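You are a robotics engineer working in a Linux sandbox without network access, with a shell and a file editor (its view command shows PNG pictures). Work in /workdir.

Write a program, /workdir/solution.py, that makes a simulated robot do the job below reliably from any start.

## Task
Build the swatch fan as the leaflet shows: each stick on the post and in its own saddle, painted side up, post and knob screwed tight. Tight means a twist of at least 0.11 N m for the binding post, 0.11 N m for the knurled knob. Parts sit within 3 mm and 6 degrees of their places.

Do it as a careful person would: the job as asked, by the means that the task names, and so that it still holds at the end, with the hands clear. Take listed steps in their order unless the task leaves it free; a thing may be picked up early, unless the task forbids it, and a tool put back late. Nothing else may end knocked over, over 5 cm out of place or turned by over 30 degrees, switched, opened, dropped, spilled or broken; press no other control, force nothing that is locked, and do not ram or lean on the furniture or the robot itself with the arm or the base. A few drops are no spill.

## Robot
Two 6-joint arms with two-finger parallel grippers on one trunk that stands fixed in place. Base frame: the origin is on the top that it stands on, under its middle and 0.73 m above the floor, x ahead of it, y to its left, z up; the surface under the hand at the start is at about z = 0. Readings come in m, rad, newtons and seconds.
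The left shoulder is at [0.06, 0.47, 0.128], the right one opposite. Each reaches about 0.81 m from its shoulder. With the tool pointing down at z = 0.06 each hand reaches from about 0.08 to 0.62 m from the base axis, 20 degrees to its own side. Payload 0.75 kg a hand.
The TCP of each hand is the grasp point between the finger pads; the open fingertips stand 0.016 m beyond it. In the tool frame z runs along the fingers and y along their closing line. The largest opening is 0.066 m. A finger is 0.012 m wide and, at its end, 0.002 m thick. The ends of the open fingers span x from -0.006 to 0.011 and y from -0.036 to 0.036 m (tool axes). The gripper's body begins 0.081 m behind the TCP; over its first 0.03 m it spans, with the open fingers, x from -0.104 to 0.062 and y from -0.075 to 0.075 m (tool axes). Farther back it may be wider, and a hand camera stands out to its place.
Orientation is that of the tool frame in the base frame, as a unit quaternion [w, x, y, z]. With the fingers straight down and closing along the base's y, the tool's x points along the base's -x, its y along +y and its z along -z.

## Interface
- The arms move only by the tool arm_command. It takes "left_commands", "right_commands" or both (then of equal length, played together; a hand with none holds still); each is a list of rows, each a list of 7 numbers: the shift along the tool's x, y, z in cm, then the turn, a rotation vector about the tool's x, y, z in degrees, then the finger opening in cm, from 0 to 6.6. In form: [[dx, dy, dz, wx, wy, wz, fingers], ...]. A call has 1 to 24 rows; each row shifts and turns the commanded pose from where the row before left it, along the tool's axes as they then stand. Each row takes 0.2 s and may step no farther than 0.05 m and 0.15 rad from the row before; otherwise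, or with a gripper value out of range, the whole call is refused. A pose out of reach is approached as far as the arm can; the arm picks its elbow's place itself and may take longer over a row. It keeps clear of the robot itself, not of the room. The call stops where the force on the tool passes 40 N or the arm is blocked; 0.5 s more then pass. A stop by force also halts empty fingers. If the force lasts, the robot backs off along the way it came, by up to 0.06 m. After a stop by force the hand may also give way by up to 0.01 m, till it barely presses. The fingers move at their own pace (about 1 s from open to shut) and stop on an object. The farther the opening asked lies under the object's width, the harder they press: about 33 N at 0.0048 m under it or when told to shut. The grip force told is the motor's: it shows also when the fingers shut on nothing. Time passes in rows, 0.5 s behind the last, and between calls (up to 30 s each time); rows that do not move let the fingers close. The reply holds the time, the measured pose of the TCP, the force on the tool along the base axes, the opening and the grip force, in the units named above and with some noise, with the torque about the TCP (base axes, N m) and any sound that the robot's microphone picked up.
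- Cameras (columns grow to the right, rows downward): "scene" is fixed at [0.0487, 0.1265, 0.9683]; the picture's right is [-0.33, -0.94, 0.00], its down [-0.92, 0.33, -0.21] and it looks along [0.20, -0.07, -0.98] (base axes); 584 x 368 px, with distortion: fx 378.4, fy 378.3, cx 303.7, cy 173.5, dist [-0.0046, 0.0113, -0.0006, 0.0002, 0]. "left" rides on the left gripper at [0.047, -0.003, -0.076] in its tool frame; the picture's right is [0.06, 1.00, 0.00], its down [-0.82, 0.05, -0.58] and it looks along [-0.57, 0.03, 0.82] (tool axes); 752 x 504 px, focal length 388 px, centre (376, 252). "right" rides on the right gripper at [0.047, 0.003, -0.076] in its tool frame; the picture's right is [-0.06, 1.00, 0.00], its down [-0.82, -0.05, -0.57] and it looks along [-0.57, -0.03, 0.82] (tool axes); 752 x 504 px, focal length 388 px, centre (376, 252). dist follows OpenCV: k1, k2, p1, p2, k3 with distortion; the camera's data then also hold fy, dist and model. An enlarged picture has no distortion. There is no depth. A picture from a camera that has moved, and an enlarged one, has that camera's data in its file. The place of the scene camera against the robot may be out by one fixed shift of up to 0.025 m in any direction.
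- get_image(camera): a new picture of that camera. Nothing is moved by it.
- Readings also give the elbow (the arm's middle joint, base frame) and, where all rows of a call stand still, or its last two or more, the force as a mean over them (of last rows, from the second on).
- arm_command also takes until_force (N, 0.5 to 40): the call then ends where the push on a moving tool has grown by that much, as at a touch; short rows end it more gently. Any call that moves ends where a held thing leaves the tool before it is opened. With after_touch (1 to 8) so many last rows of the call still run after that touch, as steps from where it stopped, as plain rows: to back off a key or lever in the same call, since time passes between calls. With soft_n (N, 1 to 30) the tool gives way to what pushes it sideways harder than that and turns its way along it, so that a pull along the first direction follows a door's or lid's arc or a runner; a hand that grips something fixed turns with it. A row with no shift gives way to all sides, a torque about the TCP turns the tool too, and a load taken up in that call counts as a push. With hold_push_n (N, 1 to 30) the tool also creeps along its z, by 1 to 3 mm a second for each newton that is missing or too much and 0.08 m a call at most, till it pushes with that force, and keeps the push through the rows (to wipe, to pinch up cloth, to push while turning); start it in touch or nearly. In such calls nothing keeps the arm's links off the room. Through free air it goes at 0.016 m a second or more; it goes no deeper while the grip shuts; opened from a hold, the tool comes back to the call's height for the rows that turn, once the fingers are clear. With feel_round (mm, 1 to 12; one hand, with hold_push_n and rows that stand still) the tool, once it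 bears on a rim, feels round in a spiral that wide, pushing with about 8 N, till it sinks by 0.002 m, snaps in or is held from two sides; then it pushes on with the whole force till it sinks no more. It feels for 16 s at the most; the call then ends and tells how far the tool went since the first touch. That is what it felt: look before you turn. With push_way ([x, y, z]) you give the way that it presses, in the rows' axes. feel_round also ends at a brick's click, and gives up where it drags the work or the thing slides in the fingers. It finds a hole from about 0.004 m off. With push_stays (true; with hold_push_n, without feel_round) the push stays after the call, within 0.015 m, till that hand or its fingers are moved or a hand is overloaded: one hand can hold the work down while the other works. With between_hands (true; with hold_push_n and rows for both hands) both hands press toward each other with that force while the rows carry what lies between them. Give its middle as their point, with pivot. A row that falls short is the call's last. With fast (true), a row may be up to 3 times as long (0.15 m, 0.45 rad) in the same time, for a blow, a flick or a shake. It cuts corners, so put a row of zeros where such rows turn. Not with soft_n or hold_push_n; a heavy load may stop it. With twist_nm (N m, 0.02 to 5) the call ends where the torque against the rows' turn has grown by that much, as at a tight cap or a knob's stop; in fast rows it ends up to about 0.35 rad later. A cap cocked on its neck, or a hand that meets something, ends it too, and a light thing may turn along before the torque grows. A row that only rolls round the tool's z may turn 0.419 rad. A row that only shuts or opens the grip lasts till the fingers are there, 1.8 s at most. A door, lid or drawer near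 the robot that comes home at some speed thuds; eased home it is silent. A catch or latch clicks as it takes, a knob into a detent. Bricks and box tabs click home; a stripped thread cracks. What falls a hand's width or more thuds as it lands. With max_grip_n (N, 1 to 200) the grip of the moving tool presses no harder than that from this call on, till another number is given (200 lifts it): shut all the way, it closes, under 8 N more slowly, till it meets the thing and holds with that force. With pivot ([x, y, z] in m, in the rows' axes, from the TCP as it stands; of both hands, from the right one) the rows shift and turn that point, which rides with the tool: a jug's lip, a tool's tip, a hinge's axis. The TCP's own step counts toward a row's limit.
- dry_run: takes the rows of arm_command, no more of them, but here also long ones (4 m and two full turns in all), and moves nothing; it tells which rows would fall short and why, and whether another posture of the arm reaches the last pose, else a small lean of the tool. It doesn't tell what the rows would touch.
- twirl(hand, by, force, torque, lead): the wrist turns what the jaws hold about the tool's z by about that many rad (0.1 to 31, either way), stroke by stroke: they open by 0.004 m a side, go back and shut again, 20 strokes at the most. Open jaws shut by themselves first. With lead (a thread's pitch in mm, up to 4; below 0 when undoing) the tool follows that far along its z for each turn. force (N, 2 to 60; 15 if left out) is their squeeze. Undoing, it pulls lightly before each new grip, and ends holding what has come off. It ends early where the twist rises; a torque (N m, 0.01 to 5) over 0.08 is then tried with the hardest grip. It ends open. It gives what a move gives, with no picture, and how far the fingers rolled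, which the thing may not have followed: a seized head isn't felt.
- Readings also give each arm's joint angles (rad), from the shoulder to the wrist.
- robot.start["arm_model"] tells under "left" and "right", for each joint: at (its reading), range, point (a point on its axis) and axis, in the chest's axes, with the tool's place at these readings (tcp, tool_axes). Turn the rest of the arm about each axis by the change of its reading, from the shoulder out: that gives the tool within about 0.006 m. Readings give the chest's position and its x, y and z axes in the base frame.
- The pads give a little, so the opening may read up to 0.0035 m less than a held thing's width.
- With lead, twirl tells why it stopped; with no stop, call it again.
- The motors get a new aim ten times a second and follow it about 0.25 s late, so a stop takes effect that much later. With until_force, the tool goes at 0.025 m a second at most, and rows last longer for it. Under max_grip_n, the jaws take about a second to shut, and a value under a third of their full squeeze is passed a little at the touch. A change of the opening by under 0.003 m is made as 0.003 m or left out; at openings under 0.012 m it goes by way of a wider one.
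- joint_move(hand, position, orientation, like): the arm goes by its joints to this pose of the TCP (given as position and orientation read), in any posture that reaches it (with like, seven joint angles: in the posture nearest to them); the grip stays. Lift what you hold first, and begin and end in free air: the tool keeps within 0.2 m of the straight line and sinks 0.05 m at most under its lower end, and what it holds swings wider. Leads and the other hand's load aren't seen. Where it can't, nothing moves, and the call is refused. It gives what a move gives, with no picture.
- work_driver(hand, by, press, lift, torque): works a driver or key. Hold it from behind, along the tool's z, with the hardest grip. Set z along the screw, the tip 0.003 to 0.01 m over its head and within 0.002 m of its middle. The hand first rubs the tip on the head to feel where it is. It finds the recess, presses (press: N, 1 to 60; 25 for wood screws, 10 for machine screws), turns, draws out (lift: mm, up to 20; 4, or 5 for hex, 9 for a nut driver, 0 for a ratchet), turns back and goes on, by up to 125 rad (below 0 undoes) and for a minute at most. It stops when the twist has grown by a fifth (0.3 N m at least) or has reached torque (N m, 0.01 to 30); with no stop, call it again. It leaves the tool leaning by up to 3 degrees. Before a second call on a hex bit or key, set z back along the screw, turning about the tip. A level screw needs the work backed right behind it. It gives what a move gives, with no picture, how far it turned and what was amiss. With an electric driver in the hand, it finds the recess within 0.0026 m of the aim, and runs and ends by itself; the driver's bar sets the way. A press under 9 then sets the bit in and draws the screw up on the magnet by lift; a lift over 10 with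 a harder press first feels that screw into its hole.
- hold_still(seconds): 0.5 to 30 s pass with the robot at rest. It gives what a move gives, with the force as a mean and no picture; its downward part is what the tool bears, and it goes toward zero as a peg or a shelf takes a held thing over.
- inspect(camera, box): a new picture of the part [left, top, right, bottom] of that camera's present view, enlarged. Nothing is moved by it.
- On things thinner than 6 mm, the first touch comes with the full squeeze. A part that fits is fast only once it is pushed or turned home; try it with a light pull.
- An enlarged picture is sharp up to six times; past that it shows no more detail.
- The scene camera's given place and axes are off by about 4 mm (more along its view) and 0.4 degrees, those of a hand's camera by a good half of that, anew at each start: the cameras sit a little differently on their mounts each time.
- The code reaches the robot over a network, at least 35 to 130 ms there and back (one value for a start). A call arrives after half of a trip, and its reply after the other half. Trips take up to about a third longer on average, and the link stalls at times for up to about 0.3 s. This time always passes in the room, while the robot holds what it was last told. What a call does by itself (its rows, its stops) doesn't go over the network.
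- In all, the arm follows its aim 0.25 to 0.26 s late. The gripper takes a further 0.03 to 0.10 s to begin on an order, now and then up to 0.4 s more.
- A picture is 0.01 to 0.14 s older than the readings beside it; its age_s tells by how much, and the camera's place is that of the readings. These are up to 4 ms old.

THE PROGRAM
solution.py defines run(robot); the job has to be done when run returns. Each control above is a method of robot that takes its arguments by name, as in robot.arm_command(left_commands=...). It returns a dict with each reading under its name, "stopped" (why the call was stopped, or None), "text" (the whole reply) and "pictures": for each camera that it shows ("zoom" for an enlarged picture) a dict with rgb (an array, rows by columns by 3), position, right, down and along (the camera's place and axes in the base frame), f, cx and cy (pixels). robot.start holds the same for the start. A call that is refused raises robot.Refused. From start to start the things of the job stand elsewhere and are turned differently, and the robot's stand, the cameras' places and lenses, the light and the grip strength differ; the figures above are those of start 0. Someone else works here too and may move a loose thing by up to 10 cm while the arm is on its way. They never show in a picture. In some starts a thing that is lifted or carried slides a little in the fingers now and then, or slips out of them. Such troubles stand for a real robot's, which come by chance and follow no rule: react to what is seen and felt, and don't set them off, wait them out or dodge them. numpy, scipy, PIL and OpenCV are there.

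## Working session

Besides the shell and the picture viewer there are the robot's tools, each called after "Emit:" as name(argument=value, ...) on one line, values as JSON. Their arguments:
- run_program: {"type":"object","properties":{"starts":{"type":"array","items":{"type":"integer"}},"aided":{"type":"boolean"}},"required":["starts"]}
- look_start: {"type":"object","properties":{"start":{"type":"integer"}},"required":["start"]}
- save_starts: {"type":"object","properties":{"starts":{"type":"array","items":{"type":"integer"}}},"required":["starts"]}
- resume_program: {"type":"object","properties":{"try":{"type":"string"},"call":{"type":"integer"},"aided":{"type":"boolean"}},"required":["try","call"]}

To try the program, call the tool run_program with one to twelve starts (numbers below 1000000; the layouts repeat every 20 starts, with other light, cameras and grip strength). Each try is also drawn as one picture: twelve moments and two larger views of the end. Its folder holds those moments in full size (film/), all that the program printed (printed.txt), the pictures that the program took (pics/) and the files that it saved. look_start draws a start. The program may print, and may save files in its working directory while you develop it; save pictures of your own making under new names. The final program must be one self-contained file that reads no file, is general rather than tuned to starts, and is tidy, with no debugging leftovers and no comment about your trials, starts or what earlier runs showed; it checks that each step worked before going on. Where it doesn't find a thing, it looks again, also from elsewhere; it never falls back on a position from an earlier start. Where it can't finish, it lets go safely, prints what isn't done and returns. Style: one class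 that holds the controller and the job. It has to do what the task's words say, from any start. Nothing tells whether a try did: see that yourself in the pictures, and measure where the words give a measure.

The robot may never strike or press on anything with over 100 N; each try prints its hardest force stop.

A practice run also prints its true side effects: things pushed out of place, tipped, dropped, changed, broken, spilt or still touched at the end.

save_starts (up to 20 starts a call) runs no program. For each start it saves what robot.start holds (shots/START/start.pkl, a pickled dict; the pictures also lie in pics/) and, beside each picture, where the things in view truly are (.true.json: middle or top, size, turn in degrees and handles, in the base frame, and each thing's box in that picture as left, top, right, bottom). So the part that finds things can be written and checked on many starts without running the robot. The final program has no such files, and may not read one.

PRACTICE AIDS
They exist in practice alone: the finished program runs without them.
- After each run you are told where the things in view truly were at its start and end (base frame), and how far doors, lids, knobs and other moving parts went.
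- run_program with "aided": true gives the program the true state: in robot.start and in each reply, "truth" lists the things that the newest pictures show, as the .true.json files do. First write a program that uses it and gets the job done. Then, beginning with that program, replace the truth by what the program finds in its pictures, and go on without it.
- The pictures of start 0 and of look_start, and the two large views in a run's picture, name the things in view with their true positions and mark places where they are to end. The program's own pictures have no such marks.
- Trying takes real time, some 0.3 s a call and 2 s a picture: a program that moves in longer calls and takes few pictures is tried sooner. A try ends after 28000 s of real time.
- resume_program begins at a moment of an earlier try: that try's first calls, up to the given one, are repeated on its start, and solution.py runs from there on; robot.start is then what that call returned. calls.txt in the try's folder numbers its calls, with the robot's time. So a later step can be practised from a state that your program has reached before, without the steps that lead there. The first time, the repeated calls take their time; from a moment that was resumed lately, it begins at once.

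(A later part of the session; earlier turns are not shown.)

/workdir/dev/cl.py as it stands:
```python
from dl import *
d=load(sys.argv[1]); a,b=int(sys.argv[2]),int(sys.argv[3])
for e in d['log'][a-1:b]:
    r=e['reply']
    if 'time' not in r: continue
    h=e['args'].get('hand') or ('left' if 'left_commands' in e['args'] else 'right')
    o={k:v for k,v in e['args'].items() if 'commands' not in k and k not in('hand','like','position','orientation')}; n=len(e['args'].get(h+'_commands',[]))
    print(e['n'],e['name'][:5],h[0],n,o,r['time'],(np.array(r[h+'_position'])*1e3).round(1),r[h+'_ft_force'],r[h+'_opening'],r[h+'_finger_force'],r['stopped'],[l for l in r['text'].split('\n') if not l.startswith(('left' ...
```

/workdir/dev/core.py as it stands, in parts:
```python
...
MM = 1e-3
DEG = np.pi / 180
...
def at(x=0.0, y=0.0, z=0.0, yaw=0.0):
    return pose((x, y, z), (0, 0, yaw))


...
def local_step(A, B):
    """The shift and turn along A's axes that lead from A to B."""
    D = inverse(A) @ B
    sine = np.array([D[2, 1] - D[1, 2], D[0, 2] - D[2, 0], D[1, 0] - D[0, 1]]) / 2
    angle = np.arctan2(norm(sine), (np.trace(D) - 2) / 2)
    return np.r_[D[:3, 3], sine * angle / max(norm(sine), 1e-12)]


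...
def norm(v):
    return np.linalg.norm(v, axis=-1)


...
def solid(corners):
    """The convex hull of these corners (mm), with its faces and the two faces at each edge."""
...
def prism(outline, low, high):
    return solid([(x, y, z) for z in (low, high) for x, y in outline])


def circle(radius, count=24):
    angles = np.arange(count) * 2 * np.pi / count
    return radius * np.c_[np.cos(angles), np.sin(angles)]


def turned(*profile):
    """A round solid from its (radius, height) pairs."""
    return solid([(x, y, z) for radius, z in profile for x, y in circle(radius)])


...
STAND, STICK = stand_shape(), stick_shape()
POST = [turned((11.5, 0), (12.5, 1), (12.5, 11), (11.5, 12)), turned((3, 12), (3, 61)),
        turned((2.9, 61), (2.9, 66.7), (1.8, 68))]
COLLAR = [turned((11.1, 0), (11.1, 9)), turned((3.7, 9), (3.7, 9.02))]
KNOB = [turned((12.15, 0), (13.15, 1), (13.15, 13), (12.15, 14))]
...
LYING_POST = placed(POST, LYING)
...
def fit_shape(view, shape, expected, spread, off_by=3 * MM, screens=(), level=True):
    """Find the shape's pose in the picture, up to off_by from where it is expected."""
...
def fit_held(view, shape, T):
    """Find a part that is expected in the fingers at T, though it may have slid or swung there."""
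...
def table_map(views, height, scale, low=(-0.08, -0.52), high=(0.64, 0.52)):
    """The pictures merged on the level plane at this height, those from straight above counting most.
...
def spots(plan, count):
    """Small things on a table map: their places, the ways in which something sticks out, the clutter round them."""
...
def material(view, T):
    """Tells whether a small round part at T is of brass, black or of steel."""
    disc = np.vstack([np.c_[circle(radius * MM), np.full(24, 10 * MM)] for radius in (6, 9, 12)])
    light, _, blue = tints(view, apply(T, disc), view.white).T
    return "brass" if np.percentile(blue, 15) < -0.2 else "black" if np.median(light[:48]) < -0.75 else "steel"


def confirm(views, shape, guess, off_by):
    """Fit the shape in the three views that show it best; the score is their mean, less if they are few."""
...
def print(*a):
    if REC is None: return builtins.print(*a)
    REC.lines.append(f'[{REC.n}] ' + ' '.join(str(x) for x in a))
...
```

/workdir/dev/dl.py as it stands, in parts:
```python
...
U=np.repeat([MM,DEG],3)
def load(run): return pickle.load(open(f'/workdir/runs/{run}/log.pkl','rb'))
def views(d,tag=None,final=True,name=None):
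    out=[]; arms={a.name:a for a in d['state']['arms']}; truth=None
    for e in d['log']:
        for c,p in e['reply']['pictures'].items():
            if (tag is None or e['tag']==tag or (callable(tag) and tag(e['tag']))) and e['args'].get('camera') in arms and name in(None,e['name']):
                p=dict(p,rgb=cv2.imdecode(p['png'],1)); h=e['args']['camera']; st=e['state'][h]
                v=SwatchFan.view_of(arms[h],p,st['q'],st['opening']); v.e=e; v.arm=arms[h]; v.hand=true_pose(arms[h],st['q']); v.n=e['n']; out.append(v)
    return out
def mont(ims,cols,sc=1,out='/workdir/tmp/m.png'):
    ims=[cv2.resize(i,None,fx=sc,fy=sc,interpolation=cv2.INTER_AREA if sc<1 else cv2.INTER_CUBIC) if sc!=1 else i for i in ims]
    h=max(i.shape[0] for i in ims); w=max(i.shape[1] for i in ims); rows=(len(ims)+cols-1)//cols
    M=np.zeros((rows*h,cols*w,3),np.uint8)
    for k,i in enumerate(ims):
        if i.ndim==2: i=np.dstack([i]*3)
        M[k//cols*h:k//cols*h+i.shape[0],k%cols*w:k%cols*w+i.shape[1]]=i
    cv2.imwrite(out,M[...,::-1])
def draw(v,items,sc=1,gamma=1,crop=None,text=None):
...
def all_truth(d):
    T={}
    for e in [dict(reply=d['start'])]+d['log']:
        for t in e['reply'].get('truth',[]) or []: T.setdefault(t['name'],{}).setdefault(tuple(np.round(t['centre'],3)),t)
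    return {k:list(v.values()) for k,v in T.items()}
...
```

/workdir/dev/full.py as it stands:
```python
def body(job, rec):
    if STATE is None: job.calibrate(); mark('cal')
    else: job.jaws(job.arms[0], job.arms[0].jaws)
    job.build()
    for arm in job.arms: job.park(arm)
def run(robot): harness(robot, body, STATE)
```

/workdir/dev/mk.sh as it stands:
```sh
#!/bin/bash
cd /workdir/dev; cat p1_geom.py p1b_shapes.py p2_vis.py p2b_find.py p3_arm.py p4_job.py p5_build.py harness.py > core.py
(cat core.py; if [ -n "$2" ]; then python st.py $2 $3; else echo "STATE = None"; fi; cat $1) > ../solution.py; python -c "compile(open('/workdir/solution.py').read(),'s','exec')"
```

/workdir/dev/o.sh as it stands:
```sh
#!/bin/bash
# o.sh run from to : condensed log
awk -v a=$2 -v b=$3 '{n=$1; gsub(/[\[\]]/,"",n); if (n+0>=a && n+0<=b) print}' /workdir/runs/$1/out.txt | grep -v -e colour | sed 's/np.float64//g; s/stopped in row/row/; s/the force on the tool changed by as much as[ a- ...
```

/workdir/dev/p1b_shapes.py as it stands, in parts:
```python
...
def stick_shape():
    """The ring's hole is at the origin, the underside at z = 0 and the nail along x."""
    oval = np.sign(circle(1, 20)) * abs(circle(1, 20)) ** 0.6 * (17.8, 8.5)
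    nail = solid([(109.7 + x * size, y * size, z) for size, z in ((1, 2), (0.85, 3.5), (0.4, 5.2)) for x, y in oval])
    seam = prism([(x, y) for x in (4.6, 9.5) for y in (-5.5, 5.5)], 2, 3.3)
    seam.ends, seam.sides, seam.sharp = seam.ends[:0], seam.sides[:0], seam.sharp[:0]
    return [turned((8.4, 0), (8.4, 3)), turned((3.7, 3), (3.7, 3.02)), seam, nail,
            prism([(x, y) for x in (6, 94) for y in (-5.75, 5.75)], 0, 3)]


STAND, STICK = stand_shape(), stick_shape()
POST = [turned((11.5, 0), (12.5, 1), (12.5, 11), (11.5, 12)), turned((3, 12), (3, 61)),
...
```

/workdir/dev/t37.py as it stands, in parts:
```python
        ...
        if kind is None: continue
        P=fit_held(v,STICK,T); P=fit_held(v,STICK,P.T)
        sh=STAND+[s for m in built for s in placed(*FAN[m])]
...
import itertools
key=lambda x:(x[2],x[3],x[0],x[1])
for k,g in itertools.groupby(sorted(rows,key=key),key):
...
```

```bash
cd /workdir/dev && python - <<'EOF'
s=open('p1b_shapes.py').read()
a=s.index('    oval = np.sign'); b=s.index('STAND, STICK =')
s=s[:a]+'''    oval = np.sign(circle(1)) * abs(circle(1)) ** np.where(circle(1)[:, :1] > 0, 0.73, 0.54) * (19, 8.6)
    layers = (109, 1, 1.6), (109, 0.94, 3.7), (104, 0.5, 5.2)
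    nail = solid([(middle + x * size, y * size, z) for middle, size, z in layers for x, y in oval])
    nail.sharp[:] = False
    seam = prism([(x, y) for x in (4.6, 9.5) for y in (-5.4, 5.4)], 2, 3.3)
    seam.ends, seam.sides, seam.sharp = seam.ends[:0], seam.sides[:0], seam.sharp[:0]
    return [turned((8.1, 0), (8.1, 3)), turned((3.74, 3), (3.74, 3.02)), seam, nail,
            prism([(x, y) for x in (6, 91.5) for y in (-5.66, 5.66)], 0, 3)]


'''+s[b:]
open('p1b_shapes.py','w').write(s)
s=open('t37.py').read()
s=s.replace("P=fit_held(v,STICK,P.T)","P=fit_held(v,STICK,P.T); P=fit_held(v,STICK,P.T)").replace("key=lambda x:(x[2],x[3],x[0],x[1])","pickle.dump(rows,open(f'/tmp/r{sys.argv[1]}.pkl','wb')); sys.exit()")
open('t37.py','w').write(s)
open('t37b.py','w').write('''import pickle,itertools,numpy as np
np.set_printoptions(precision=2,suppress=True,linewidth=200)
rows=sum((pickle.load(open(f'/tmp/r030_start{k}.pkl','rb')) for k in (1,13)),[])
for key in (lambda x:(x[2],x[3])),(lambda x:(x[0],x[1],x[2]) if x[3]>0 and x[2] in('ledge','place') else ('-',)):
  for k,g in itertools.groupby(sorted(rows,key=key),key):
    X=np.array([x[4:] for x in g]); print(*k,len(X),'old',X[:,:3].mean(0),'new',X[:,3:].mean(0),'sd',X[:,3:6].std(0))
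''')
EOF
./mk.sh full.py; (python t37.py 030_start1 030_start2 030_start7 030_start10 & python t37.py 030_start13 030_start14 030_start18; wait); python t37b.py | sed 's/  */ /g'
```

```text
ledge -1.0 4 old [-1.35 0.33 -2.3 ] new [-0.96 0.15 -0.98 0.1 0.63 0.47] sd [0.03 0.01 0.11]
ledge 1.0 47 old [ 0.93 0.05 -1.79] new [-0.08 0.07 -0.56 -0.42 0.63 0.58] sd [0.55 0.64 0.61]
place -1.0 5 old [-0.23 0.08 -0.85] new [-0.08 0.09 -0.22 0.04 0.62 0.57] sd [0.36 0.36 0.15]
place 1.0 78 old [-0. 0.03 -0.66] new [-0.32 0.01 -0.1 -0.66 0.67 0.59] sd [0.34 0.4 0.5 ]
shank -1.0 5 old [-0.53 0.21 4.97] new [-0.06 0.21 6.37 0.98 0.63 0.54] sd [0.49 0.38 0.88]
shank 1.0 78 old [ 0.83 -0.05 4.1 ] new [-0.18 -0.05 5.41 -0.83 0.65 0.57] sd [0.59 0.39 1.62]
tip -1.0 1 old [ 1.27 1.14 -1.63] new [ 1.81 1.11 -0.38 -0.04 0.63 0.62] sd [0. 0. 0.]
tip 1.0 74 old [-0.19 0.06 -2.06] new [-1.1 0.07 -0.72 0.59 0.63 0.55] sd [0.48 0.58 0.34]
- 167 old [0.26 0.03 1.06] new [-0.59 0.03 2.36 -0.09 0.64 0.56] sd [0.72 0.49 3.29]
_start1 l ledge 5 old [ 0.78 -0.32 -1.11] new [-0.01 -0.33 0.16 -0.68 0.57 0.62] sd [0.27 0.5 0.6 ]
_start1 l place 4 old [ 0.08 -0.24 -0.64] new [-0.26 -0.32 0. -0.63 0.65 0.58] sd [0.3 0.32 0.27]
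_start1 r ledge 1 old [ 0.76 -0.78 -0.86] new [-0.01 -0.81 0.21 0.82 0.62 0.55] sd [0. 0. 0.]
_start1 r place 6 old [ 0.17 0.1 -0.21] new [-0.23 0.11 0.62 -0.33 0.66 0.59] sd [0.39 0.51 0.14]
_start2 l place 6 old [-0.11 0. -0.18] new [-0.53 -0.03 0.86 -0.36 0.62 0.52] sd [0.45 0.45 0.25]
_start2 r place 5 old [-0. 0.08 -0.75] new [-0.18 0.1 -0.31 -0.79 0.69 0.58] sd [0.26 0.38 0.22]
_start7 l place 5 old [ 0.15 0.03 -0.68] new [-0.1 -0.03 -0.34 -0.74 0.67 0.6 ] sd [0.28 0.51 0.18]
_start7 r ledge 4 old [ 1.33 -0.05 -2.23] new [ 0.43 -0.02 -0.82 -0.5 0.65 0.61] sd [0.27 0.43 0.04]
_start7 r place 6 old [ 0.05 0.15 -0.76] new [-0.04 0.19 -0.68 -0.84 0.7 0.63] sd [0.17 0.23 0.21]
start10 l ledge 4 old [ 0.68 -0.26 -1.43] new [-0.11 -0.22 -0.18 -0.53 0.59 0.64] sd [0.35 0.84 0.86]
start10 l place 5 old [-0.22 0.04 -0.98] new [-0.49 0. -0.49 -0.86 0.67 0.59] sd [0.12 0.25 0.22]
start10 r ledge 12 old [ 0.66 -0.02 -2.59] new [-0.65 -0.01 -1.23 -0.32 0.71 0.52] sd [0.24 0.37 0.17]
start10 r place 6 old [-0.07 -0.12 -0.78] new [-0.35 -0.12 -0.3 -0.73 0.69 0.61] sd [0.26 0.38 0.1 ]
start13 l ledge 1 old [ 1.01 -0.3 -1.01] new [ 0.25 -0.32 0.44 0.3 0.62 0.58] sd [0. 0. 0.]
start13 l place 6 old [-0.16 0.02 -0.84] new [-0.34 -0.07 -0.53 -0.87 0.67 0.59] sd [0.27 0.33 0.22]
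start13 r ledge 1 old [ 1.16 -0.96 -1.25] new [ 0.24 -0.95 0.27 0.09 0.61 0.52] sd [0. 0. 0.]
start13 r place 5 old [ 0.02 0.34 -0.54] new [-0.42 0.41 0.27 -0.44 0.68 0.58] sd [0.45 0.3 0.27]
start14 l ledge 6 old [ 1.35 0.22 -1.99] new [ 0.45 0.21 -0.58 -0.16 0.61 0.62] sd [0.54 0.77 0.12]
start14 l place 9 old [-0.2 -0.04 -0.87] new [-0.52 -0.08 -0.34 -0.83 0.68 0.6 ] sd [0.26 0.33 0.19]
start14 r ledge 4 old [-0.07 0.57 -1.15] new [-0.71 0.61 -0.75 -0.26 0.65 0.53] sd [0.04 0.04 0.16]
start14 r place 3 old [ 0.02 -0.25 -0.8 ] new [-0.25 -0.32 -0.39 -0.58 0.68 0.63] sd [0.3 0.15 0.15]
start18 l ledge 9 old [ 1.46 0.42 -1.47] new [ 0.3 0.52 -0.31 -0.83 0.58 0.61] sd [0.28 0.59 0.14]
start18 l place 10 old [ 0.07 0.1 -0.66] new [-0.35 0.11 0.01 -0.7 0.66 0.6 ] sd [0.23 0.38 0.3 ]
start18 r place 2 old [ 0.61 -0.03 -0.26] new [ 0. 0.01 0.48 -0.14 0.68 0.62] sd [0.42 0.01 0.07]
```

```bash
cd /workdir/dev && for r in 5 7 18 10 14 13; do echo == $r; grep -h -e stock -e Setback -e "plan knob" -e "plan collar" -e "plan post" -e "plan pink" ../runs/030_start$r/out.txt | sed 's/\.0,/,/g; s/np.float64//g' | sed -E "s/'(red|orange|yellow|green|teal|blue|purple|brown|grey|white)': \[[^]]*\],? ?//g" | cut -c1-220; done
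```

```text
== 5
[78] stock {'black': [330, -174, 16, -78, 0.67], 'pink': [295, 117, 15, 129, 0.64], 'collar': [461, -322, 0, 0, 0.64], 'knob': [158, 14, 0, 0, 0.6]}
[78] Setback with ('post',): the post is nowhere to be seen
[118] stock {'black': [330, -174, 15, -78, 0.65], 'pink': [295, 117, 15, 129, 0.63], 'collar': [460, -321, 0, 0, 0.65], 'knob': [157, 14, 0, 0, 0.59]}
[118] Setback with ('post',): the post is nowhere to be seen
[160] stock {'pink': [294, 117, 15, 129, 0.65], 'black': [331, -174, 15, -78, 0.64], 'collar': [459, -321, 0, 0, 0.65], 'knob': [157, 15, 0, 1, 0.6]}
[160] Setback with ('post',): the post is nowhere to be seen
    raise Setback(f"the {name} is nowhere to be seen")
<run_path>.Setback: the post is nowhere to be seen
== 7
[78] stock {'black': [301, -143, 15, -79, 0.67], 'pink': [172, 212, 15, 90, 0.66], 'knob': [258, -108, 0, 0, 0.64], 'collar': [344, 42, 0, 0, 0.65], 'post': [112, 80, 0, -118, 0.53]}
[78] plan post False
[78] plan post ('left', (35.1), 'lean', 20, 'place', array([123., 133.,   0.]), -160, 'from', 62)
[107] plan post ('left', (33.8), 'lean', -35, 'place', array([129., 121.,   2.]), -140, 'from', 20)
[137] plan post ('left', (38.9), 'lean', 0, 'place', array([206.,  14.,  12.]), -80, 'from', -80)
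[220] plan knob False
[220] plan knob ('right', (38.5), 'lean', 0, 'place', array([ 140., -105.,    0.]), 60, 'from', -60)
[250] plan knob ('right', (39.0), 'lean', 0, 'place', array([206.,  13.,  71.]), 80, 'from', 0)
[250] plan collar False
[250] plan collar ('left', (38.2), 'lean', 0, 'place', array([ 95., 135.,   0.]), -80, 'from', -140)
[279] plan collar ('left', (39.5), 'lean', 0, 'place', array([206.,  13.,  60.]), -60, 'from', -80)
[507] Setback with ('purple',): the purple does not go down to its place
[559] stock {'pink': [169, 212, 15, 89, 0.66], 'black': [312, -144, 15, -92, 0.65], 'collar': [93, 131, 0, 0, 0.64]}
[597] plan pink ('left', (32.9), 'lean', 0, 'place', array([205.,  15.,  50.]), -21, 'from', 89)
[812] plan collar ('left', (39.3), 'lean', 0, 'place', array([206.,  15.,  60.]), -40, 'from', -80)
[852] Setback with ('knob',): the knob is nowhere to be seen
[889] stock {'knob': [142, -103, 0, -1, 0.64]}
[889] plan knob ('right', (38.7), 'lean', 0, 'place', array([206.,  15.,  71.]), 40, 'from', 59)
== 18
[77] stock {'pink': [167, 210, 15, 85, 0.64], 'black': [409, -59, 15, -79, 0.59], 'knob': [102, 30, -0, 0, 0.62], 'collar': [390, 67, 0, 1, 0.61], 'post': [472, 247, 0, -123, 0.49]}
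[77] plan post ('left', (34.9), 'lean', -28, 'place', array([138., 130.,   2.]), -20, 'from', -123)
[105] plan post ('left', (39.2), 'lean', 0, 'place', array([248.,  68.,  12.]), -60, 'from', -20)
[201] plan collar ('left', (25.3), 'lean', 30, 'place', array([248.,  67.,  60.]), -60, 'from', -159)
[415] Setback with ('teal',): the teal does not go down to its place
[467] stock {'pink': [167, 209, 15, 85, 0.64], 'knob': [102, 30, -0, 0, 0.61], 'collar': [391, 66, -0, 0, 0.64]}
[502] Setback with ('teal',): the teal does not go down to its place
[552] stock {'pink': [167, 209, 15, 85, 0.65], 'black': [408, -60, 15, -79, 0.49], 'collar': [391, 66, 0, 0, 0.63], 'knob': [102, 29, 0, 0, 0.61]}
[651] plan pink ('left', (27.5), 'lean', 12, 'place', array([248.,  69.,  50.]), -21, 'from', 85)
[813] plan collar ('left', (25.6), 'lean', 30, 'place', array([248.,  70.,  60.]), -60, 'from', -160)
[854] Setback with ('collar',): the collar does not go down to its place
[902] stock {'knob': [102, 30, 0, 0, 0.61]}
[902] Setback with ('collar',): the collar is nowhere to be seen
[944] stock {'knob': [102, 29, 0, 0, 0.62]}
[944] Setback with ('collar',): the collar is nowhere to be seen
    raise Setback(f"the {name} is nowhere to be seen")
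<run_path>.Setback: the collar is nowhere to be seen
== 10
[77] stock {'pink': [228, 169, 14, 81, 0.67], 'black': [340, -191, 15, -91, 0.65], 'knob': [309, 90, 0, 1, 0.65], 'collar': [226, 93, -0, 0, 0.62], 'post': [133, -10, 0, 164, 0.49]}
[77] plan post False
[77] plan post ('left', (36.9), 'lean', 20, 'place', array([186.,  53.,   0.]), -40, 'from', -16)
[106] plan post ('left', (37.4), 'lean', -35, 'place', array([ 163., -117.,    2.]), -120, 'from', 140)
[136] plan post ('right', (38.7), 'lean', 0, 'place', array([244., -33.,  12.]), 120, 'from', 40)
[223] plan knob False
[223] plan knob ('left', (39.3), 'lean', 0, 'place', array([125., -75.,   0.]), -80, 'from', -79)
[256] plan knob ('left', (39.2), 'lean', 0, 'place', array([242., -38.,  71.]), -78, 'from', -60)
[256] plan collar ('left', (38.6), 'lean', 0, 'place', array([242., -38.,  60.]), -58, 'from', -40)
[386] Setback with ('green',): the green does not go down to its place
[440] stock {'pink': [233, 169, 14, 87, 0.66], 'black': [340, -191, 15, -91, 0.64], 'collar': [226, 93, -0, 0, 0.63], 'knob': [125, -75, 0, 0, 0.61]}
[568] plan pink False
[568] plan pink False
[568] Setback with ('pink',): the pink is out of reach
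[610] stock {'pink': [233, 169, 15, 86, 0.66], 'black': [340, -191, 15, -91, 0.65], 'collar': [226, 92, 0, 0, 0.59], 'knob': [125, -74, 0, 1, 0.61]}
[610] plan pink False
[610] plan pink ('left', (19.5), 'lean', -24, 'place', array([161.,  22.,   0.]), -80, 'from', -94)
[635] plan pink ('right', (36.0), 'lean', 12, 'place', array([240., -36.,  50.]), -19, 'from', 100)
[789] Setback with ('black',): the black does not go down to its place
[842] stock {'black': [340, -189, 15, -92, 0.65], 'collar': [225, 93, -0, 0, 0.61], 'knob': [125, -74, 0, 0, 0.61]}
[873] Setback with ('black',): the black does not go down to its place
[924] stock {'black': [340, -188, 15, -92, 0.66], 'collar': [225, 93, -0, 0, 0.61]}
[954] Setback with ('black',): the black does not go down to its place
    raise Setback(f"the {plan.name} does not go down to its place")
<run_path>.Setback: the black does not go down to its place
== 14
[77] stock {'pink': [266, 241, 15, 79, 0.64], 'black': [390, -86, 14, -102, 0.62], 'knob': [453, 158, 0, 0, 0.62], 'collar': [370, 86, 0, 0, 0.6], 'post': [119, 196, -0, -2, 0.58]}
[77] plan post ('left', (22.8), 'lean', -35, 'place', array([378.,   3.,   2.]), -120, 'from', -2)
[105] plan post ('left', (39.3), 'lean', 0, 'place', array([248.,  63.,  12.]), -40, 'from', -20)
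[109] Setback with ('post',): the post is not where it was
[150] stock {'pink': [266, 241, 15, 79, 0.64], 'black': [390, -87, 15, -102, 0.58], 'knob': [453, 159, 0, 0, 0.62], 'collar': [370, 86, -0, 0, 0.6], 'post': [369, -13, 0, 0, 0.55]}
[150] plan post ('right', (35.0), 'lean', 0, 'place', array([248.,  63.,  12.]), -40, 'from', 120)
[237] plan pink ('left', (29.7), 'lean', 0, 'place', array([250.,  61.,  50.]), -22, 'from', 79)
[237] plan collar False
[237] plan collar ('left', (37.0), 'lean', 0, 'place', array([175., 110.,   0.]), -80, 'from', 20)
[268] plan collar ('left', (39.1), 'lean', 0, 'place', array([250.,  61.,  60.]), -61, 'from', -100)
[525] plan pink ('left', (28.9), 'lean', 0, 'place', array([248.,  62.,  50.]), -22, 'from', 79)
[663] Setback with ('black',): the black does not go down to its place
[715] stock {'black': [387, -87, 14, -102, 0.51], 'knob': [453, 159, 0, 0, 0.6], 'collar': [175, 107, -0, 0, 0.62]}
[773] plan collar ('left', (39.0), 'lean', 0, 'place', array([248.,  63.,  60.]), -81, 'from', -20)
[806] plan knob ('left', (33.0), 'lean', 0, 'place', array([249.,  62.,  71.]), -61, 'from', 0)
== 13
[77] stock {'pink': [256, 122, 14, 90, 0.64], 'black': [359, -192, 15, -92, 0.62], 'collar': [511, -239, 0, 0, 0.63], 'post': [115, 89, 0, 34, 0.59], 'knob': [122, -85, -0, 0, 0.59]}
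[77] plan post ('left', (32.4), 'lean', -28, 'place', array([123., -34.,   2.]), -100, 'from', 34)
[106] plan post ('right', (38.9), 'lean', 0, 'place', array([243., -34.,  12.]), 100, 'from', 20)
[199] plan pink ('left', (31.0), 'lean', 0, 'place', array([244., -35.,  50.]), -21, 'from', 90)
[213] Setback with ('red',): stopped in row 2 (right hand): the held thing left the tool; the commanded pose is now the measured one
[254] stock {'pink': [256, 123, 15, 90, 0.65], 'black': [359, -192, 14, -92, 0.64], 'collar': [511, -239, 0, 0, 0.63], 'knob': [122, -85, -0, 0, 0.58]}
[498] plan pink ('left', (30.3), 'lean', 0, 'place', array([241., -36.,  50.]), -20, 'from', 90)
[721] Setback with ('black',): the black does not go on
[774] stock {'black': [358, -193, 14, -93, 0.63], 'collar': [511, -239, 0, 0, 0.62], 'knob': [122, -86, -0, 0, 0.6]}
[807] plan collar ('right', (36.4), 'lean', 15, 'place', array([242., -36.,  60.]), 60, 'from', 60)
[841] plan knob ('right', (39.2), 'lean', 0, 'place', array([241., -37.,  71.]), 100, 'from', 80)
```

```bash
cd /workdir/dev && cat > t38.py <<'EOF'
# t38.py run n x y : small-part candidates near (x,y) in the survey that ended at call n
from dl import *
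import core
d=load(sys.argv[1]); n=int(sys.argv[2]); X=np.array([float(sys.argv[3]),float(sys.argv[4])])
V=[v for v in views(d) if n-80<v.n<=n and v.hand[2,3]>0.27][-16:]
plan=table_map(V,11*MM,2*MM); ims=[]
for k,(T,ways,clutter) in enumerate(spots(plan,200)):
    if norm(T[:2,3]-X)<0.045:
        print(k,T[:2,3]*1e3,ways/DEG,round(clutter,2))
        for name,shape,g in [('knob',KNOB,T),('collar',COLLAR,T),('post',POST,T)]+[('lying',LYING_POST,T@at(yaw=w)@at(-6*MM)) for w in ways]:
            s=confirm(V,shape,g,12*MM); print('   ',name,round(s.score,2),s.T[:3,3]*1e3,[material(*a) for a in s.views])
            if name==sys.argv[5]: ims+=[draw(v,[(shape,T2)],3,.8,(300,300)) for v,T2 in s.views]
c=np.unravel_index(norm(plan.points[...,:2]-X).argmin(),plan.odd.shape)
ims.append(cv2.resize((plan.odd[max(c[0]-50,0):c[0]+50,max(c[1]-50,0):c[1]+50]*255).astype(np.uint8),(300,300)))
mont(ims,4)
EOF
python t38.py 030_start5 78 0.345 0.0 lying; cp ../tmp/m.png ../tmp/m1.png;  python t38.py 030_start7 852 0.12 -0.135 knob; cp ../tmp/m.png ../tmp/m2.png; python t38.py 030_start18 902 0.39 0.065 collar; python - <<'EOF'
from dl import *
mont([cv2.imread(f'/workdir/tmp/{f}.png')[...,::-1] for f in('m1','m2','m')],1)
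EOF
```

```text
50 [318.  10.] [145. 280.] 0.18
    knob 0.0 [317.72   6.18   0.01] []
    collar 0.38 [318.41   8.54   0.17] ['black', 'black', 'black']
    post 0.0 [315.19  12.25  -0.43] []
    lying 0.0 [320.8    6.85  -0.24] []
    lying 0.31 [316.09  14.7   -0.04] ['black', 'black', 'black']
57 [326.  -8.] [130. 270.] 0.18
    knob 0.0 [325.16  -9.38  -0.16] []
    collar 0.0 [325.42  -8.74  -0.11] []
    post 0.0 [326.76  -8.96   0.25] []
    lying 0.0 [329.56 -15.47  -0.08] []
    lying 0.0 [328.66  -1.75   0.12] []
13 [392.  70.] [155. 185.] 0.3
    knob 0.35 [391.99  70.57  -0.09] ['black', 'black', 'steel']
    collar 0.47 [396.29  68.56   0.21] ['black', 'black', 'black']
    post 0.0 [393.23  71.08   0.13] []
    lying 0.0 [397.33  67.08   0.15] []
    lying 0.0 [398.39  69.72  -0.18] []
72 [370.  98.] [150. 165. 190. 210. 240. 260. 310.] 0.44
    knob 0.0 [368.69  98.3   -0.02] []
    collar 0.0 [371.27  99.    -0.03] []
    post 0.0 [368.9   95.29   0.11] []
    lying 0.0 [372.32  93.8    0.17] []
    lying 0.0 [376.35  96.84   0.01] []
    lying 0.0 [380.54  98.95   0.11] []
    lying 0.0 [374.24  99.58  -0.13] []
    lying 0.0 [373.83 101.52   0.15] []
    lying 0.0 [367.73 105.83  -0.37] []
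    lying 0.0 [368.26 102.25   0.22] []Traceback (most recent call last):
  File "/workdir/dev/t38.py", line 13, in <module>
    c=np.unravel_index(norm(plan.points[...,:2]-X).argmin(),plan.odd.shape)
ValueError: index 69220 is out of bounds for array with size 3
```

View /workdir/tmp/m.png

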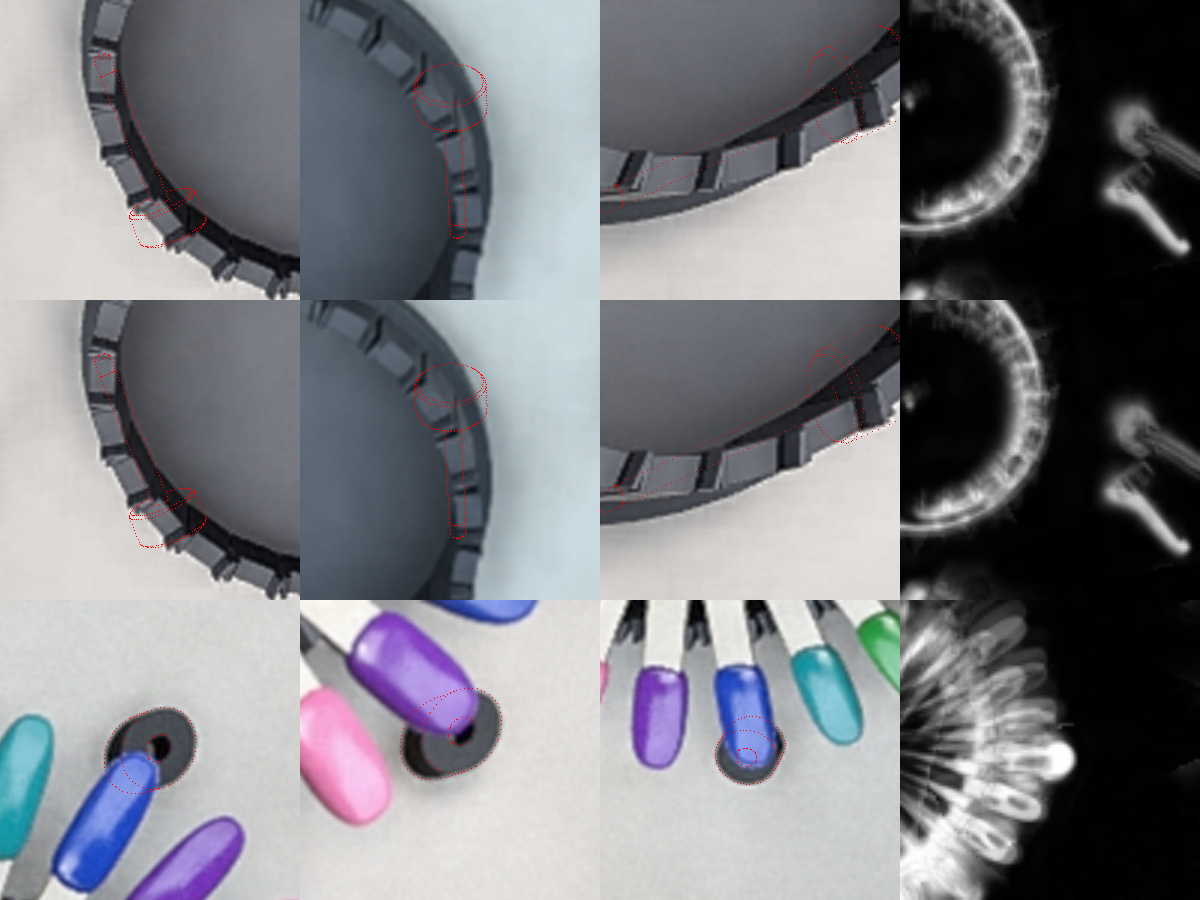

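```bash
cd /workdir/dev && ./o.sh 030_start5 0 78 200 | grep -v stock; grep -h stock ../runs/028_start5/out.txt | head -1 | sed 's/.*knob/knob/'; python - <<'EOF'
from dl import *
import glob
for r in sorted(glob.glob('/workdir/runs/028_start*')+glob.glob('/workdir/runs/030_start*')):
    d=load(r.split('/')[-1]); st=pickle.loads(d['marks']['cal'][1]); T=all_truth(d); p=T['fan stand'][0]; 
    S=at(*p['centre'][:2],0,(p['yaw']+90)*DEG)@at(-0.030)
    print(r[-11:],local_step(S,st['stand'])[[0,1,5]]/U[[0,1,5]],[(a.faults[:6]/DEG).round(1) for a in st['arms']])
EOF
python t38.py 030_start5 78 0.385 -0.01 lying
```

```text
[20] first left [(0.62), (0.21), (0.22), (0.44)] 0.6188404453478852 692
[22] left 0 0.62 0.62 842 [-1.7 -2. -0.7 -0.3 0.5 0.4]
[24] left 1 0.63 0.63 963 [-0.5 1.1 0.4 -0.1 -0.2 0.1]
[26] left 2 0.62 0.62 1031 [-0.4 1.4 0.1 0.2 -0.1 0. ]
[28] left 3 0.62 0.62 1244 [0.1 1.4 0.6 0.3 0.1 0.1]
[30] left 4 0.62 0.62 1088 [ 1.1 -0. 1. 0.1 -0.3 0.1]
[32] left 5 0.63 0.63 1023 [ 1.2 -1.3 -0.8 -0.2 -0.2 -0. ]
[34] left 6 0.64 0.64 1262 [-0.1 0.1 -0.3 -0.4 0. -0. ]
[36] left 7 0.62 0.62 1257 [ 0.1 0. -0.2 0. -0.2 -0.1]
[38] left 8 0.61 0.61 1119 [ 0.1 0.6 -0.1 0. -0.2 -0.1]
[57] first right [(0.56), (0.35), (0.31), (0.31)] 0.5725237316244256 607
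[59] right 0 0.52 0.5 857 [17.3 8.7 22.6 2. 3.8 -0.4]
[61] right 1 0.55 0.55 1057 [-6.6 -1.4 1.5 0.2 -2.1 0.8]
[63] right 2 0.53 0.53 994 [-1.8 1.4 0.8 -0.4 -0.3 0.3]
[65] right 3 0.52 0.52 1014 [ 2.7 -1.2 -0.4 0.2 -0.7 0.6]
[67] right 4 0.5 0.5 1173 [-2.4 -0.4 -0.4 0.7 -0.8 0.4]
[69] right 5 0.48 0.48 949 [-1.7 0.8 4.6 0.7 3.6 -0.3]
[71] right 6 0.53 0.53 995 [ 0.8 -1.6 0.4 -0.3 -1.2 -0. ]
[73] right 7 0.56 0.56 1141 [ 0.8 -2.1 -0.4 -0.8 -0.4 -0.2]
[75] right 8 0.61 0.61 910 [ 0. -1.4 -0.1 0.9 -0.4 0.5]
[78] Setback with ('post',): the post is nowhere to be seen
 File "solution.py", line 1504, in harness
 try: body(job, rec)
 ~~~~^^^^^^^^^^
 File "solution.py", line 1522, in body
 job.build()
 ~~~~~~~~~^^
 File "solution.py", line 1452, in build
 if not self.persist(self.fit, name):
 ~~~~~~~~~~~~^^^^^^^^^^^^^^^^
 File "solution.py", line 1435, in persist
 step(*details)
 ~~~~^^^^^^^^^^
 File "solution.py", line 1394, in fit
 raise Setback(f"the {name} is nowhere to be seen")
<run_path>.Setback: the post is nowhere to be seen
knob': [159.0, 13.0, 0.0, 0, 0.6], 'post': [393.0, 16.0, 0.0, 44, 0.45]}
028_start10 [-1.19  2.29  0.33] [array([-0.1,  0. , -0.3, -0.4,  0.9,  3.4]), array([ 0.3, -0.1, -0.6,  0.8, -0.7, -3.8])]
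028_start11 [-1.76 -0.8   0.79] [array([-0.7, -0.5,  0.8,  1.1,  1.1, -1.5]), array([ 2.1, -0.2, -0.8, -4.9, -0.9,  2.2])]
028_start12 [-4.69  0.79 -0.74] [array([ 1.8,  0.2, -0.2, -3.4, -0.1, -2.1]), array([-0.3,  0.3, -0.5, -0.5,  2.5,  0.1])]
028_start13 [-1.    0.42 -0.18] [array([ 0.2,  0.1,  0.4, -0.2, -0.2,  1.2]), array([-1.1, -0.3,  0.2,  2.6,  0.4,  4.4])]
028_start14 [ 4.07 -2.68 -0.46] [array([-0.2,  0.3, -1. ,  1.6, -0.6,  2.1]), array([ 0.3,  0. ,  0.2, -1.7, -0.4, -2.8])]
028_start15 [7.25 5.21 0.79] [array([ 0.5, -0.2, -0.9, -3.6,  0.1, -0.4]), array([-0.3, -0.2, -0.3,  3.3, -3.1, -1. ])]
/028_start2 [-4.8   0.51 -0.44] [array([ 1.4,  0. ,  0.5, -2.8, -0.5,  0.4]), array([-1.2, -0.3, -0.6,  2.5,  2.7, -2.1])]
/028_start5 [56.82 -2.49  7.66] [array([-6.7,  0.4, -0.5,  0.2,  0.8, -0.9]), array([-4.8,  0.6, -0.2, -6.6, -1.9,  3.8])]
/028_start6 [0.96 0.57 0.35] [array([-1.2, -0.5, -0.3,  3.1,  1.1,  2.1]), array([ 0.6, -0.3, -0.4, -0. , -1.7, -2.8])]
/028_start7 [10.49 -0.48  0.04] [array([-0.1, -0.1, -0.5, -0.1, -2.5, -0. ]), array([ 1. , -0.5, -0. , -2.5, -3.1,  6.1])]
/028_start8 [-2.57 -1.56  0.03] [array([ 0.8,  0.7, -0.6, -2.9,  1.6, -1.4]), array([ 2.3,  0.7, -0.4, -7.2,  0.1, -2.3])]
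/028_start9 [-4.31 -0.28  0.41] [array([-0.6, -0.1,  0.1,  1.1,  2.1,  2.1]), array([ 1.3, -0.1, -0.1, -2.5, -0.4, -6.7])]
/030_start1 [-4.88  1.79  0.43] [array([-0.8, -0.2,  0.1,  1.6,  1.9,  2.1]), array([ 0.1, -0.2, -0.1,  0.8,  0.6,  0.7])]
030_start10 [-1.43  2.01  0.3 ] [array([-0.1,  0.1, -0.1, -0.3,  0.8,  3.3]), array([ 0.3, -0.2, -0.2,  0.9, -0.7, -3.8])]
030_start13 [-1.93  0.6  -0.17] [array([ 0.3,  0.1,  0.5, -0.1, -0.1,  1.2]), array([-1. , -0.2,  0.3,  2.7,  0.7,  4.5])]
030_start14 [ 3.47 -2.35 -0.38] [array([-0.1,  0.1, -0.9,  1.6, -0.5,  2.2]), array([ 0.4,  0.1,  0. , -1.7, -0.3, -2.8])]
030_start18 [3.41 2.68 0.23] [array([-0.8, -0.2,  0.2,  1.7, -1.3,  2.7]), array([-1.3, -0.4,  0.9,  4.9, -1.3, -3.1])]
/030_start2 [-4.39  0.25 -0.42] [array([ 1.4,  0.1,  0.1, -2.7, -0.6,  0.4]), array([-1.2, -0.3, -0.4,  2.6,  2.7, -2.2])]
/030_start5 [55.45 -2.16  7.76] [array([-6.6,  0.3, -0.2,  0.3,  0.8, -0.7]), array([-4.5,  0.6,  0.2, -6.7, -1.8,  3.9])]
/030_start7 [10.74 -0.74 -0.  ] [array([-0.1,  0. , -0.9, -0. , -2.4, -0.1]), array([ 0.9, -0.3, -0.1, -2.5, -2.9,  6.1])]
36 [394.  30.] [ 40. 275.] 0.11
    knob 0.0 [393.09  28.32   0.05] []
    collar 0.0 [394.12  25.74   0.15] []
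    post 0.0 [393.22  23.87   0.17] []
    lying 0.41 [387.08  18.61   0.19] ['steel', 'steel', 'steel']
    lying 0.0 [394.    31.09   0.14] []
63 [398. -20.] [30. 90.] 0.08
    knob 0.0 [396.73 -14.13   0.19] []
    collar 0.0 [396.9  -13.79   0.24] []
    post 0.26 [398.06 -14.2    0.27] ['steel', 'steel', 'steel']
    lying 0.37 [396.61 -14.36   0.97] ['steel', 'steel', 'steel']
    lying 0.0 [399.87 -27.64   0.18] []
```

View /workdir/tmp/m.png

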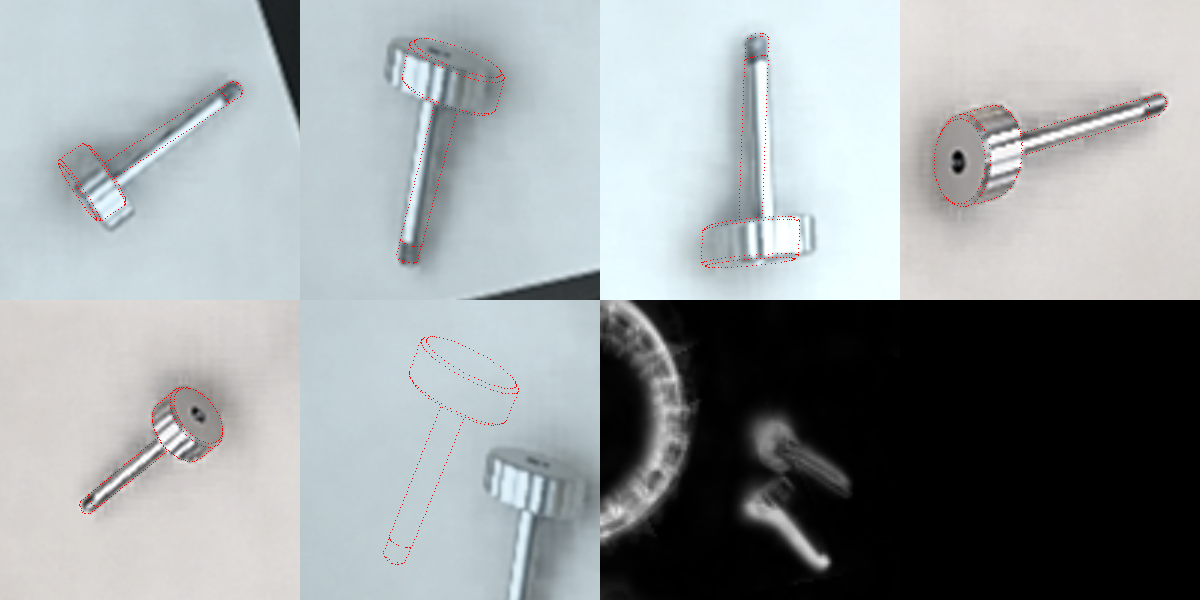

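```bash
cd /workdir/dev && python - <<'EOF'
from dl import *
d=load('030_start5')
for v in views(d):
    if 59<=v.n<=75:
        f=fit_shape(v,STAND,d['state']['stand'],[10*MM]*3+[4*DEG]*3,20*MM,level=False)
        print(v.n,[round(fit_shape(v,STAND,f.T@at(yaw=k*DEG),[30*MM]*3+[10*DEG]*3,20*MM,level=False).score,2) for k in(-14,0,14)])
EOF
python cl.py 030_start13 205 214 | cut -c1-250; python cl.py 027_start4 1 2000 | grep -B3 "left the tool" | cut -c1-200; grep -l "left the tool" ../runs/*/out.txt
```

```text
59 [np.float64(0.66), np.float64(0.51), np.float64(0.39)]
61 [np.float64(0.65), np.float64(0.55), np.float64(0.5)]
63 [np.float64(0.64), np.float64(0.53), np.float64(0.47)]
65 [np.float64(0.68), np.float64(0.52), np.float64(0.49)]
67 [np.float64(0.67), np.float64(0.5), np.float64(0.47)]
69 [np.float64(0.68), np.float64(0.48), np.float64(0.42)]
71 [np.float64(0.68), np.float64(0.53), np.float64(0.48)]
73 [np.float64(0.67), np.float64(0.56), np.float64(0.48)]
75 [np.float64(0.67), np.float64(0.6), np.float64(0.58)]
206 arm_c r 4 {} 338.2 [ 292.1 -188.4   47.2] [0.3, 1.5, 3.5] 0.0659 0.2 None []
208 arm_c r 1 {} 339.5 [ 291.5 -189.4   46. ] [-0.6, 0.2, 2.5] 0.0311 0.0 None []
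209 arm_c r 4 {} 340.9 [ 291.8 -188.6   25.5] [2.2, 1.1, 3.3] 0.0311 0.0 None []
210 arm_c r 1 {} 342.1 [ 292.1 -188.3   25.1] [1.2, 0.1, 3.7] 0.0149 32.4 None []
211 arm_c r 4 {} 343.4 [ 291.1 -189.1   49.5] [-1.9, -0.9, -6.2] 0.0149 32.2 None []
212 arm_c r 2 {} 345.0 [ 292.2 -189.5  125.3] [-1.6, -2.1, -0.3] 0.0 25.5 stopped in row 2 (right hand): the held thing left the tool; the commanded pose is now the measured one ['stopped in row 2 (right hand): the held thing left the tool; the comma
213 joint r 0 {} 345.8 [ 291.8 -190.   125.3] [-1.2, -2.4, -0.7] 0.0 25.0 None []
214 joint l 0 {} 346.6 [249.6 420.2 300.6] [-0.3, 0.3, 0.0] 0.0659 0.1 None []
526 arm_c r 1 {} 703.9 [ 204.3 -148.    26.4] [-4.4, -6.7, -0.6] 0.0309 0.0 None []
527 arm_c r 1 {'max_grip_n': 200} 705.0 [ 205.2 -147.1   26.4] [-3.0, -5.8, 0.2] 0.015 22.3 None []
528 arm_c r 4 {} 706.4 [ 204.3 -147.6   49.9] [-0.4, -0.7, -6.7] 0.015 22.5 None []
529 arm_c r 2 {} 708.1 [ 202.8 -147.6  125.3] [1.7, 3.2, 2.1] 0.0 17.4 stopped in row 2 (right hand): the held thing left the tool; the commanded pose is now the measured one ['heard: thud', 'stopped 
../runs/021_start0/out.txt
../runs/027_start3/out.txt
../runs/027_start4/out.txt
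../runs/028_start2/out.txt
../runs/030_start13/out.txt
```

```bash
cd /workdir/dev && for r in 021_start0 027_start3 028_start2; do echo $r; python cl.py $r 1 2000 | grep -B3 "left the tool" | cut -c1-170; done; echo; grep -H " sight " ../runs/030*/out.txt | sed 's/[][]/ /g; s/  */ /g' | awk '{if ($5>0 && ($7>2||$7<-2||$9>2.5||$9<-2.5||$11>3.5||$11<-3.5) && $16>8) print}' | cut -c9-170; grep -H SOUND ../runs/030*/out.txt ../runs/028*/out.txt | cut -c9-200
```

```text
021_start0
38 arm_c l 1 {} 265.5 [240.5  59.9  30.4] [3.0, -6.3, -0.7] 0.0353 0.1 None []
39 arm_c l 1 {} 266.3 [240.5  59.   32.4] [-2.3, 7.1, -0.9] 0.0353 0.1 None []
40 arm_c l 1 {'max_grip_n': 15} 267.9 [240.4  56.5  32.6] [1.7, -2.2, 1.0] 0.0243 12.3 None []
41 arm_c l 18 {'twist_nm': 0.15} 271.8 [232.4  58.   33.1] [1.3, -1.4, 2.4] 0.0 25.2 stopped in row 7 (left hand): the held thing left the tool; the commanded pose is now
--
49 arm_c l 1 {} 278.7 [247.9  60.   31.5] [2.4, -4.4, 0.2] 0.0361 0.1 None []
50 arm_c l 1 {} 279.5 [247.4  60.5  32.4] [-0.9, 1.3, -1.5] 0.0361 0.0 None []
51 arm_c l 1 {'max_grip_n': 15} 281.1 [247.1  59.   32.5] [1.4, 0.2, -0.2] 0.0243 12.8 None []
52 arm_c l 18 {'twist_nm': 0.15} 283.9 [235.7  58.3  33.3] [0.7, -2.3, 1.4] 0.0 14.9 stopped in row 6 (left hand): the held thing left the tool; the commanded pose is now
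027_start3
760 arm_c l 1 {'max_grip_n': 200} 1075.0 [242.1 112.   88.4] [-0.1, 1.2, -1.4] 0.0393 0.0 None []
761 arm_c l 13 {} 1078.3 [242.2 111.6  88.5] [2.1, -2.6, -1.0] 0.0393 0.1 None []
763 arm_c l 1 {'max_grip_n': 24} 1080.0 [241.9 111.7  88.6] [-0.2, -0.2, 0.7] 0.0252 19.1 None []
764 arm_c l 24 {'twist_nm': 0.08} 1084.8 [226.9 107.7  88.5] [0.4, -2.5, 1.2] 0.0 25.5 stopped in row 10 (left hand): the held thing left the tool; the commanded pose is 
028_start2
247 arm_c l 1 {} 452.7 [193.1 -30.7 107. ] [-2.1, 8.3, -11.7] 0.0242 23.1 None []
248 arm_c l 1 {} 453.4 [191.9 -27.9 116.2] [-1.4, 6.1, -14.5] 0.0242 23.2 None []
249 arm_c l 8 {} 455.8 [191.7 -30.  118.5] [-2.9, 7.3, -13.8] 0.0242 22.9 None []
250 arm_c l 3 {} 457.6 [184.5 -34.6  49.4] [-0.2, 2.9, 0.2] 0.0 18.0 stopped in row 3 (left hand): the held thing left the tool; the commanded pose is now the measured on
```

```bash
cd /workdir/dev && cat tr.py; python tr.py 030_start14 78 112 "binding post" | cut -c1-200; ./o.sh 030_start14 78 110 160; grep -H "not where it was\|another stick" ../runs/02[5-9]*/out.txt | grep Setback.with | cut -c9-150
```

```text
# tr.py run a b name [near x y r]: changes of the truth
from dl import *
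d=load(sys.argv[1]); a,b=int(sys.argv[2]),int(sys.argv[3]); seen=set()
for e in [dict(n=0,reply=d['start'])]+d['log'][:b]:
    for t in e['reply'].get('truth',[]) or []:
        if sys.argv[4] in t['name']:
            k=(t['name'],*np.round(np.array(t['centre'])*1e3).astype(int).tolist(),t['yaw'],t['tilt'])
            if k not in seen and e['n']>=a: builtins.print(e['n'],k[1:],end='; ')
            seen.add(k)
print()
91 (147, 198, 8, 75.0, 100); 92 (145, 199, 31, 75.0, 100); 93 (144, 200, 110, 80.0, 95); 94 (373, 3, 100, 19.0, 18); 95 (373, 4, 49, 19.0, 18); 96 (372, 4, 48, 19.0, 18); 97 (372, 3, 36, 19.0, 16); 10
[81] locate post 0.58 201 [-0.73 -0.33 -0.94 -0. 0. 0.48] [0.34 0.32 0.88] z -1.0
[83] locate post 0.55 250 [ 1.08 0.61 2.57 0. 0. -0.58] [0.32 0.26 0.65] z 1.6
[87] stop: row 9 (left hand): force[-1.9, 1.3, 0.9] [-0.08, -0.06, 0.11]
[89] stop: row 5 (left hand): force[2.1, -1.5, 1.1] [0.01, -0.01, -0.02]
[89] table at 2.8 seen 1.6
[91] gripped post 0.0043 [ 1.44 0.25 -0.56 -0.18 -0.04 0.32]
[98] stop: row 17 (left hand): force[2.7, -1.4, 0.3] [-0.19, -0.04, 0.04]
[100] stop: row 9 (left hand): force[-0.8, 0.0, 0.1] [-0.21, -0.07, -0.05]
[100] set down [-0.63 -1.39 3.02 -0.68 0.4 -0.2 ]
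[105] plan post ('left', (39.3), 'lean', 0, 'place', array([248., 63., 12.]), -40, 'from', -20)
[109] locate post 0.09 225 [ -2.95 -10.68 0.16 0. -0. 0.01] [1.21 0.59 3.43] z 0.2
[109] Setback with ('post',): the post is not where it was
027_start3/out.txt:[81] Setback with the post: the post is not where it was
028_start14/out.txt:[110] Setback with the post: the post is not where it was
028_start2/out.txt:[244] Setback with the post: the stand is not where it was
028_start5/out.txt:[111] Setback with the post: the post is not where it was
```

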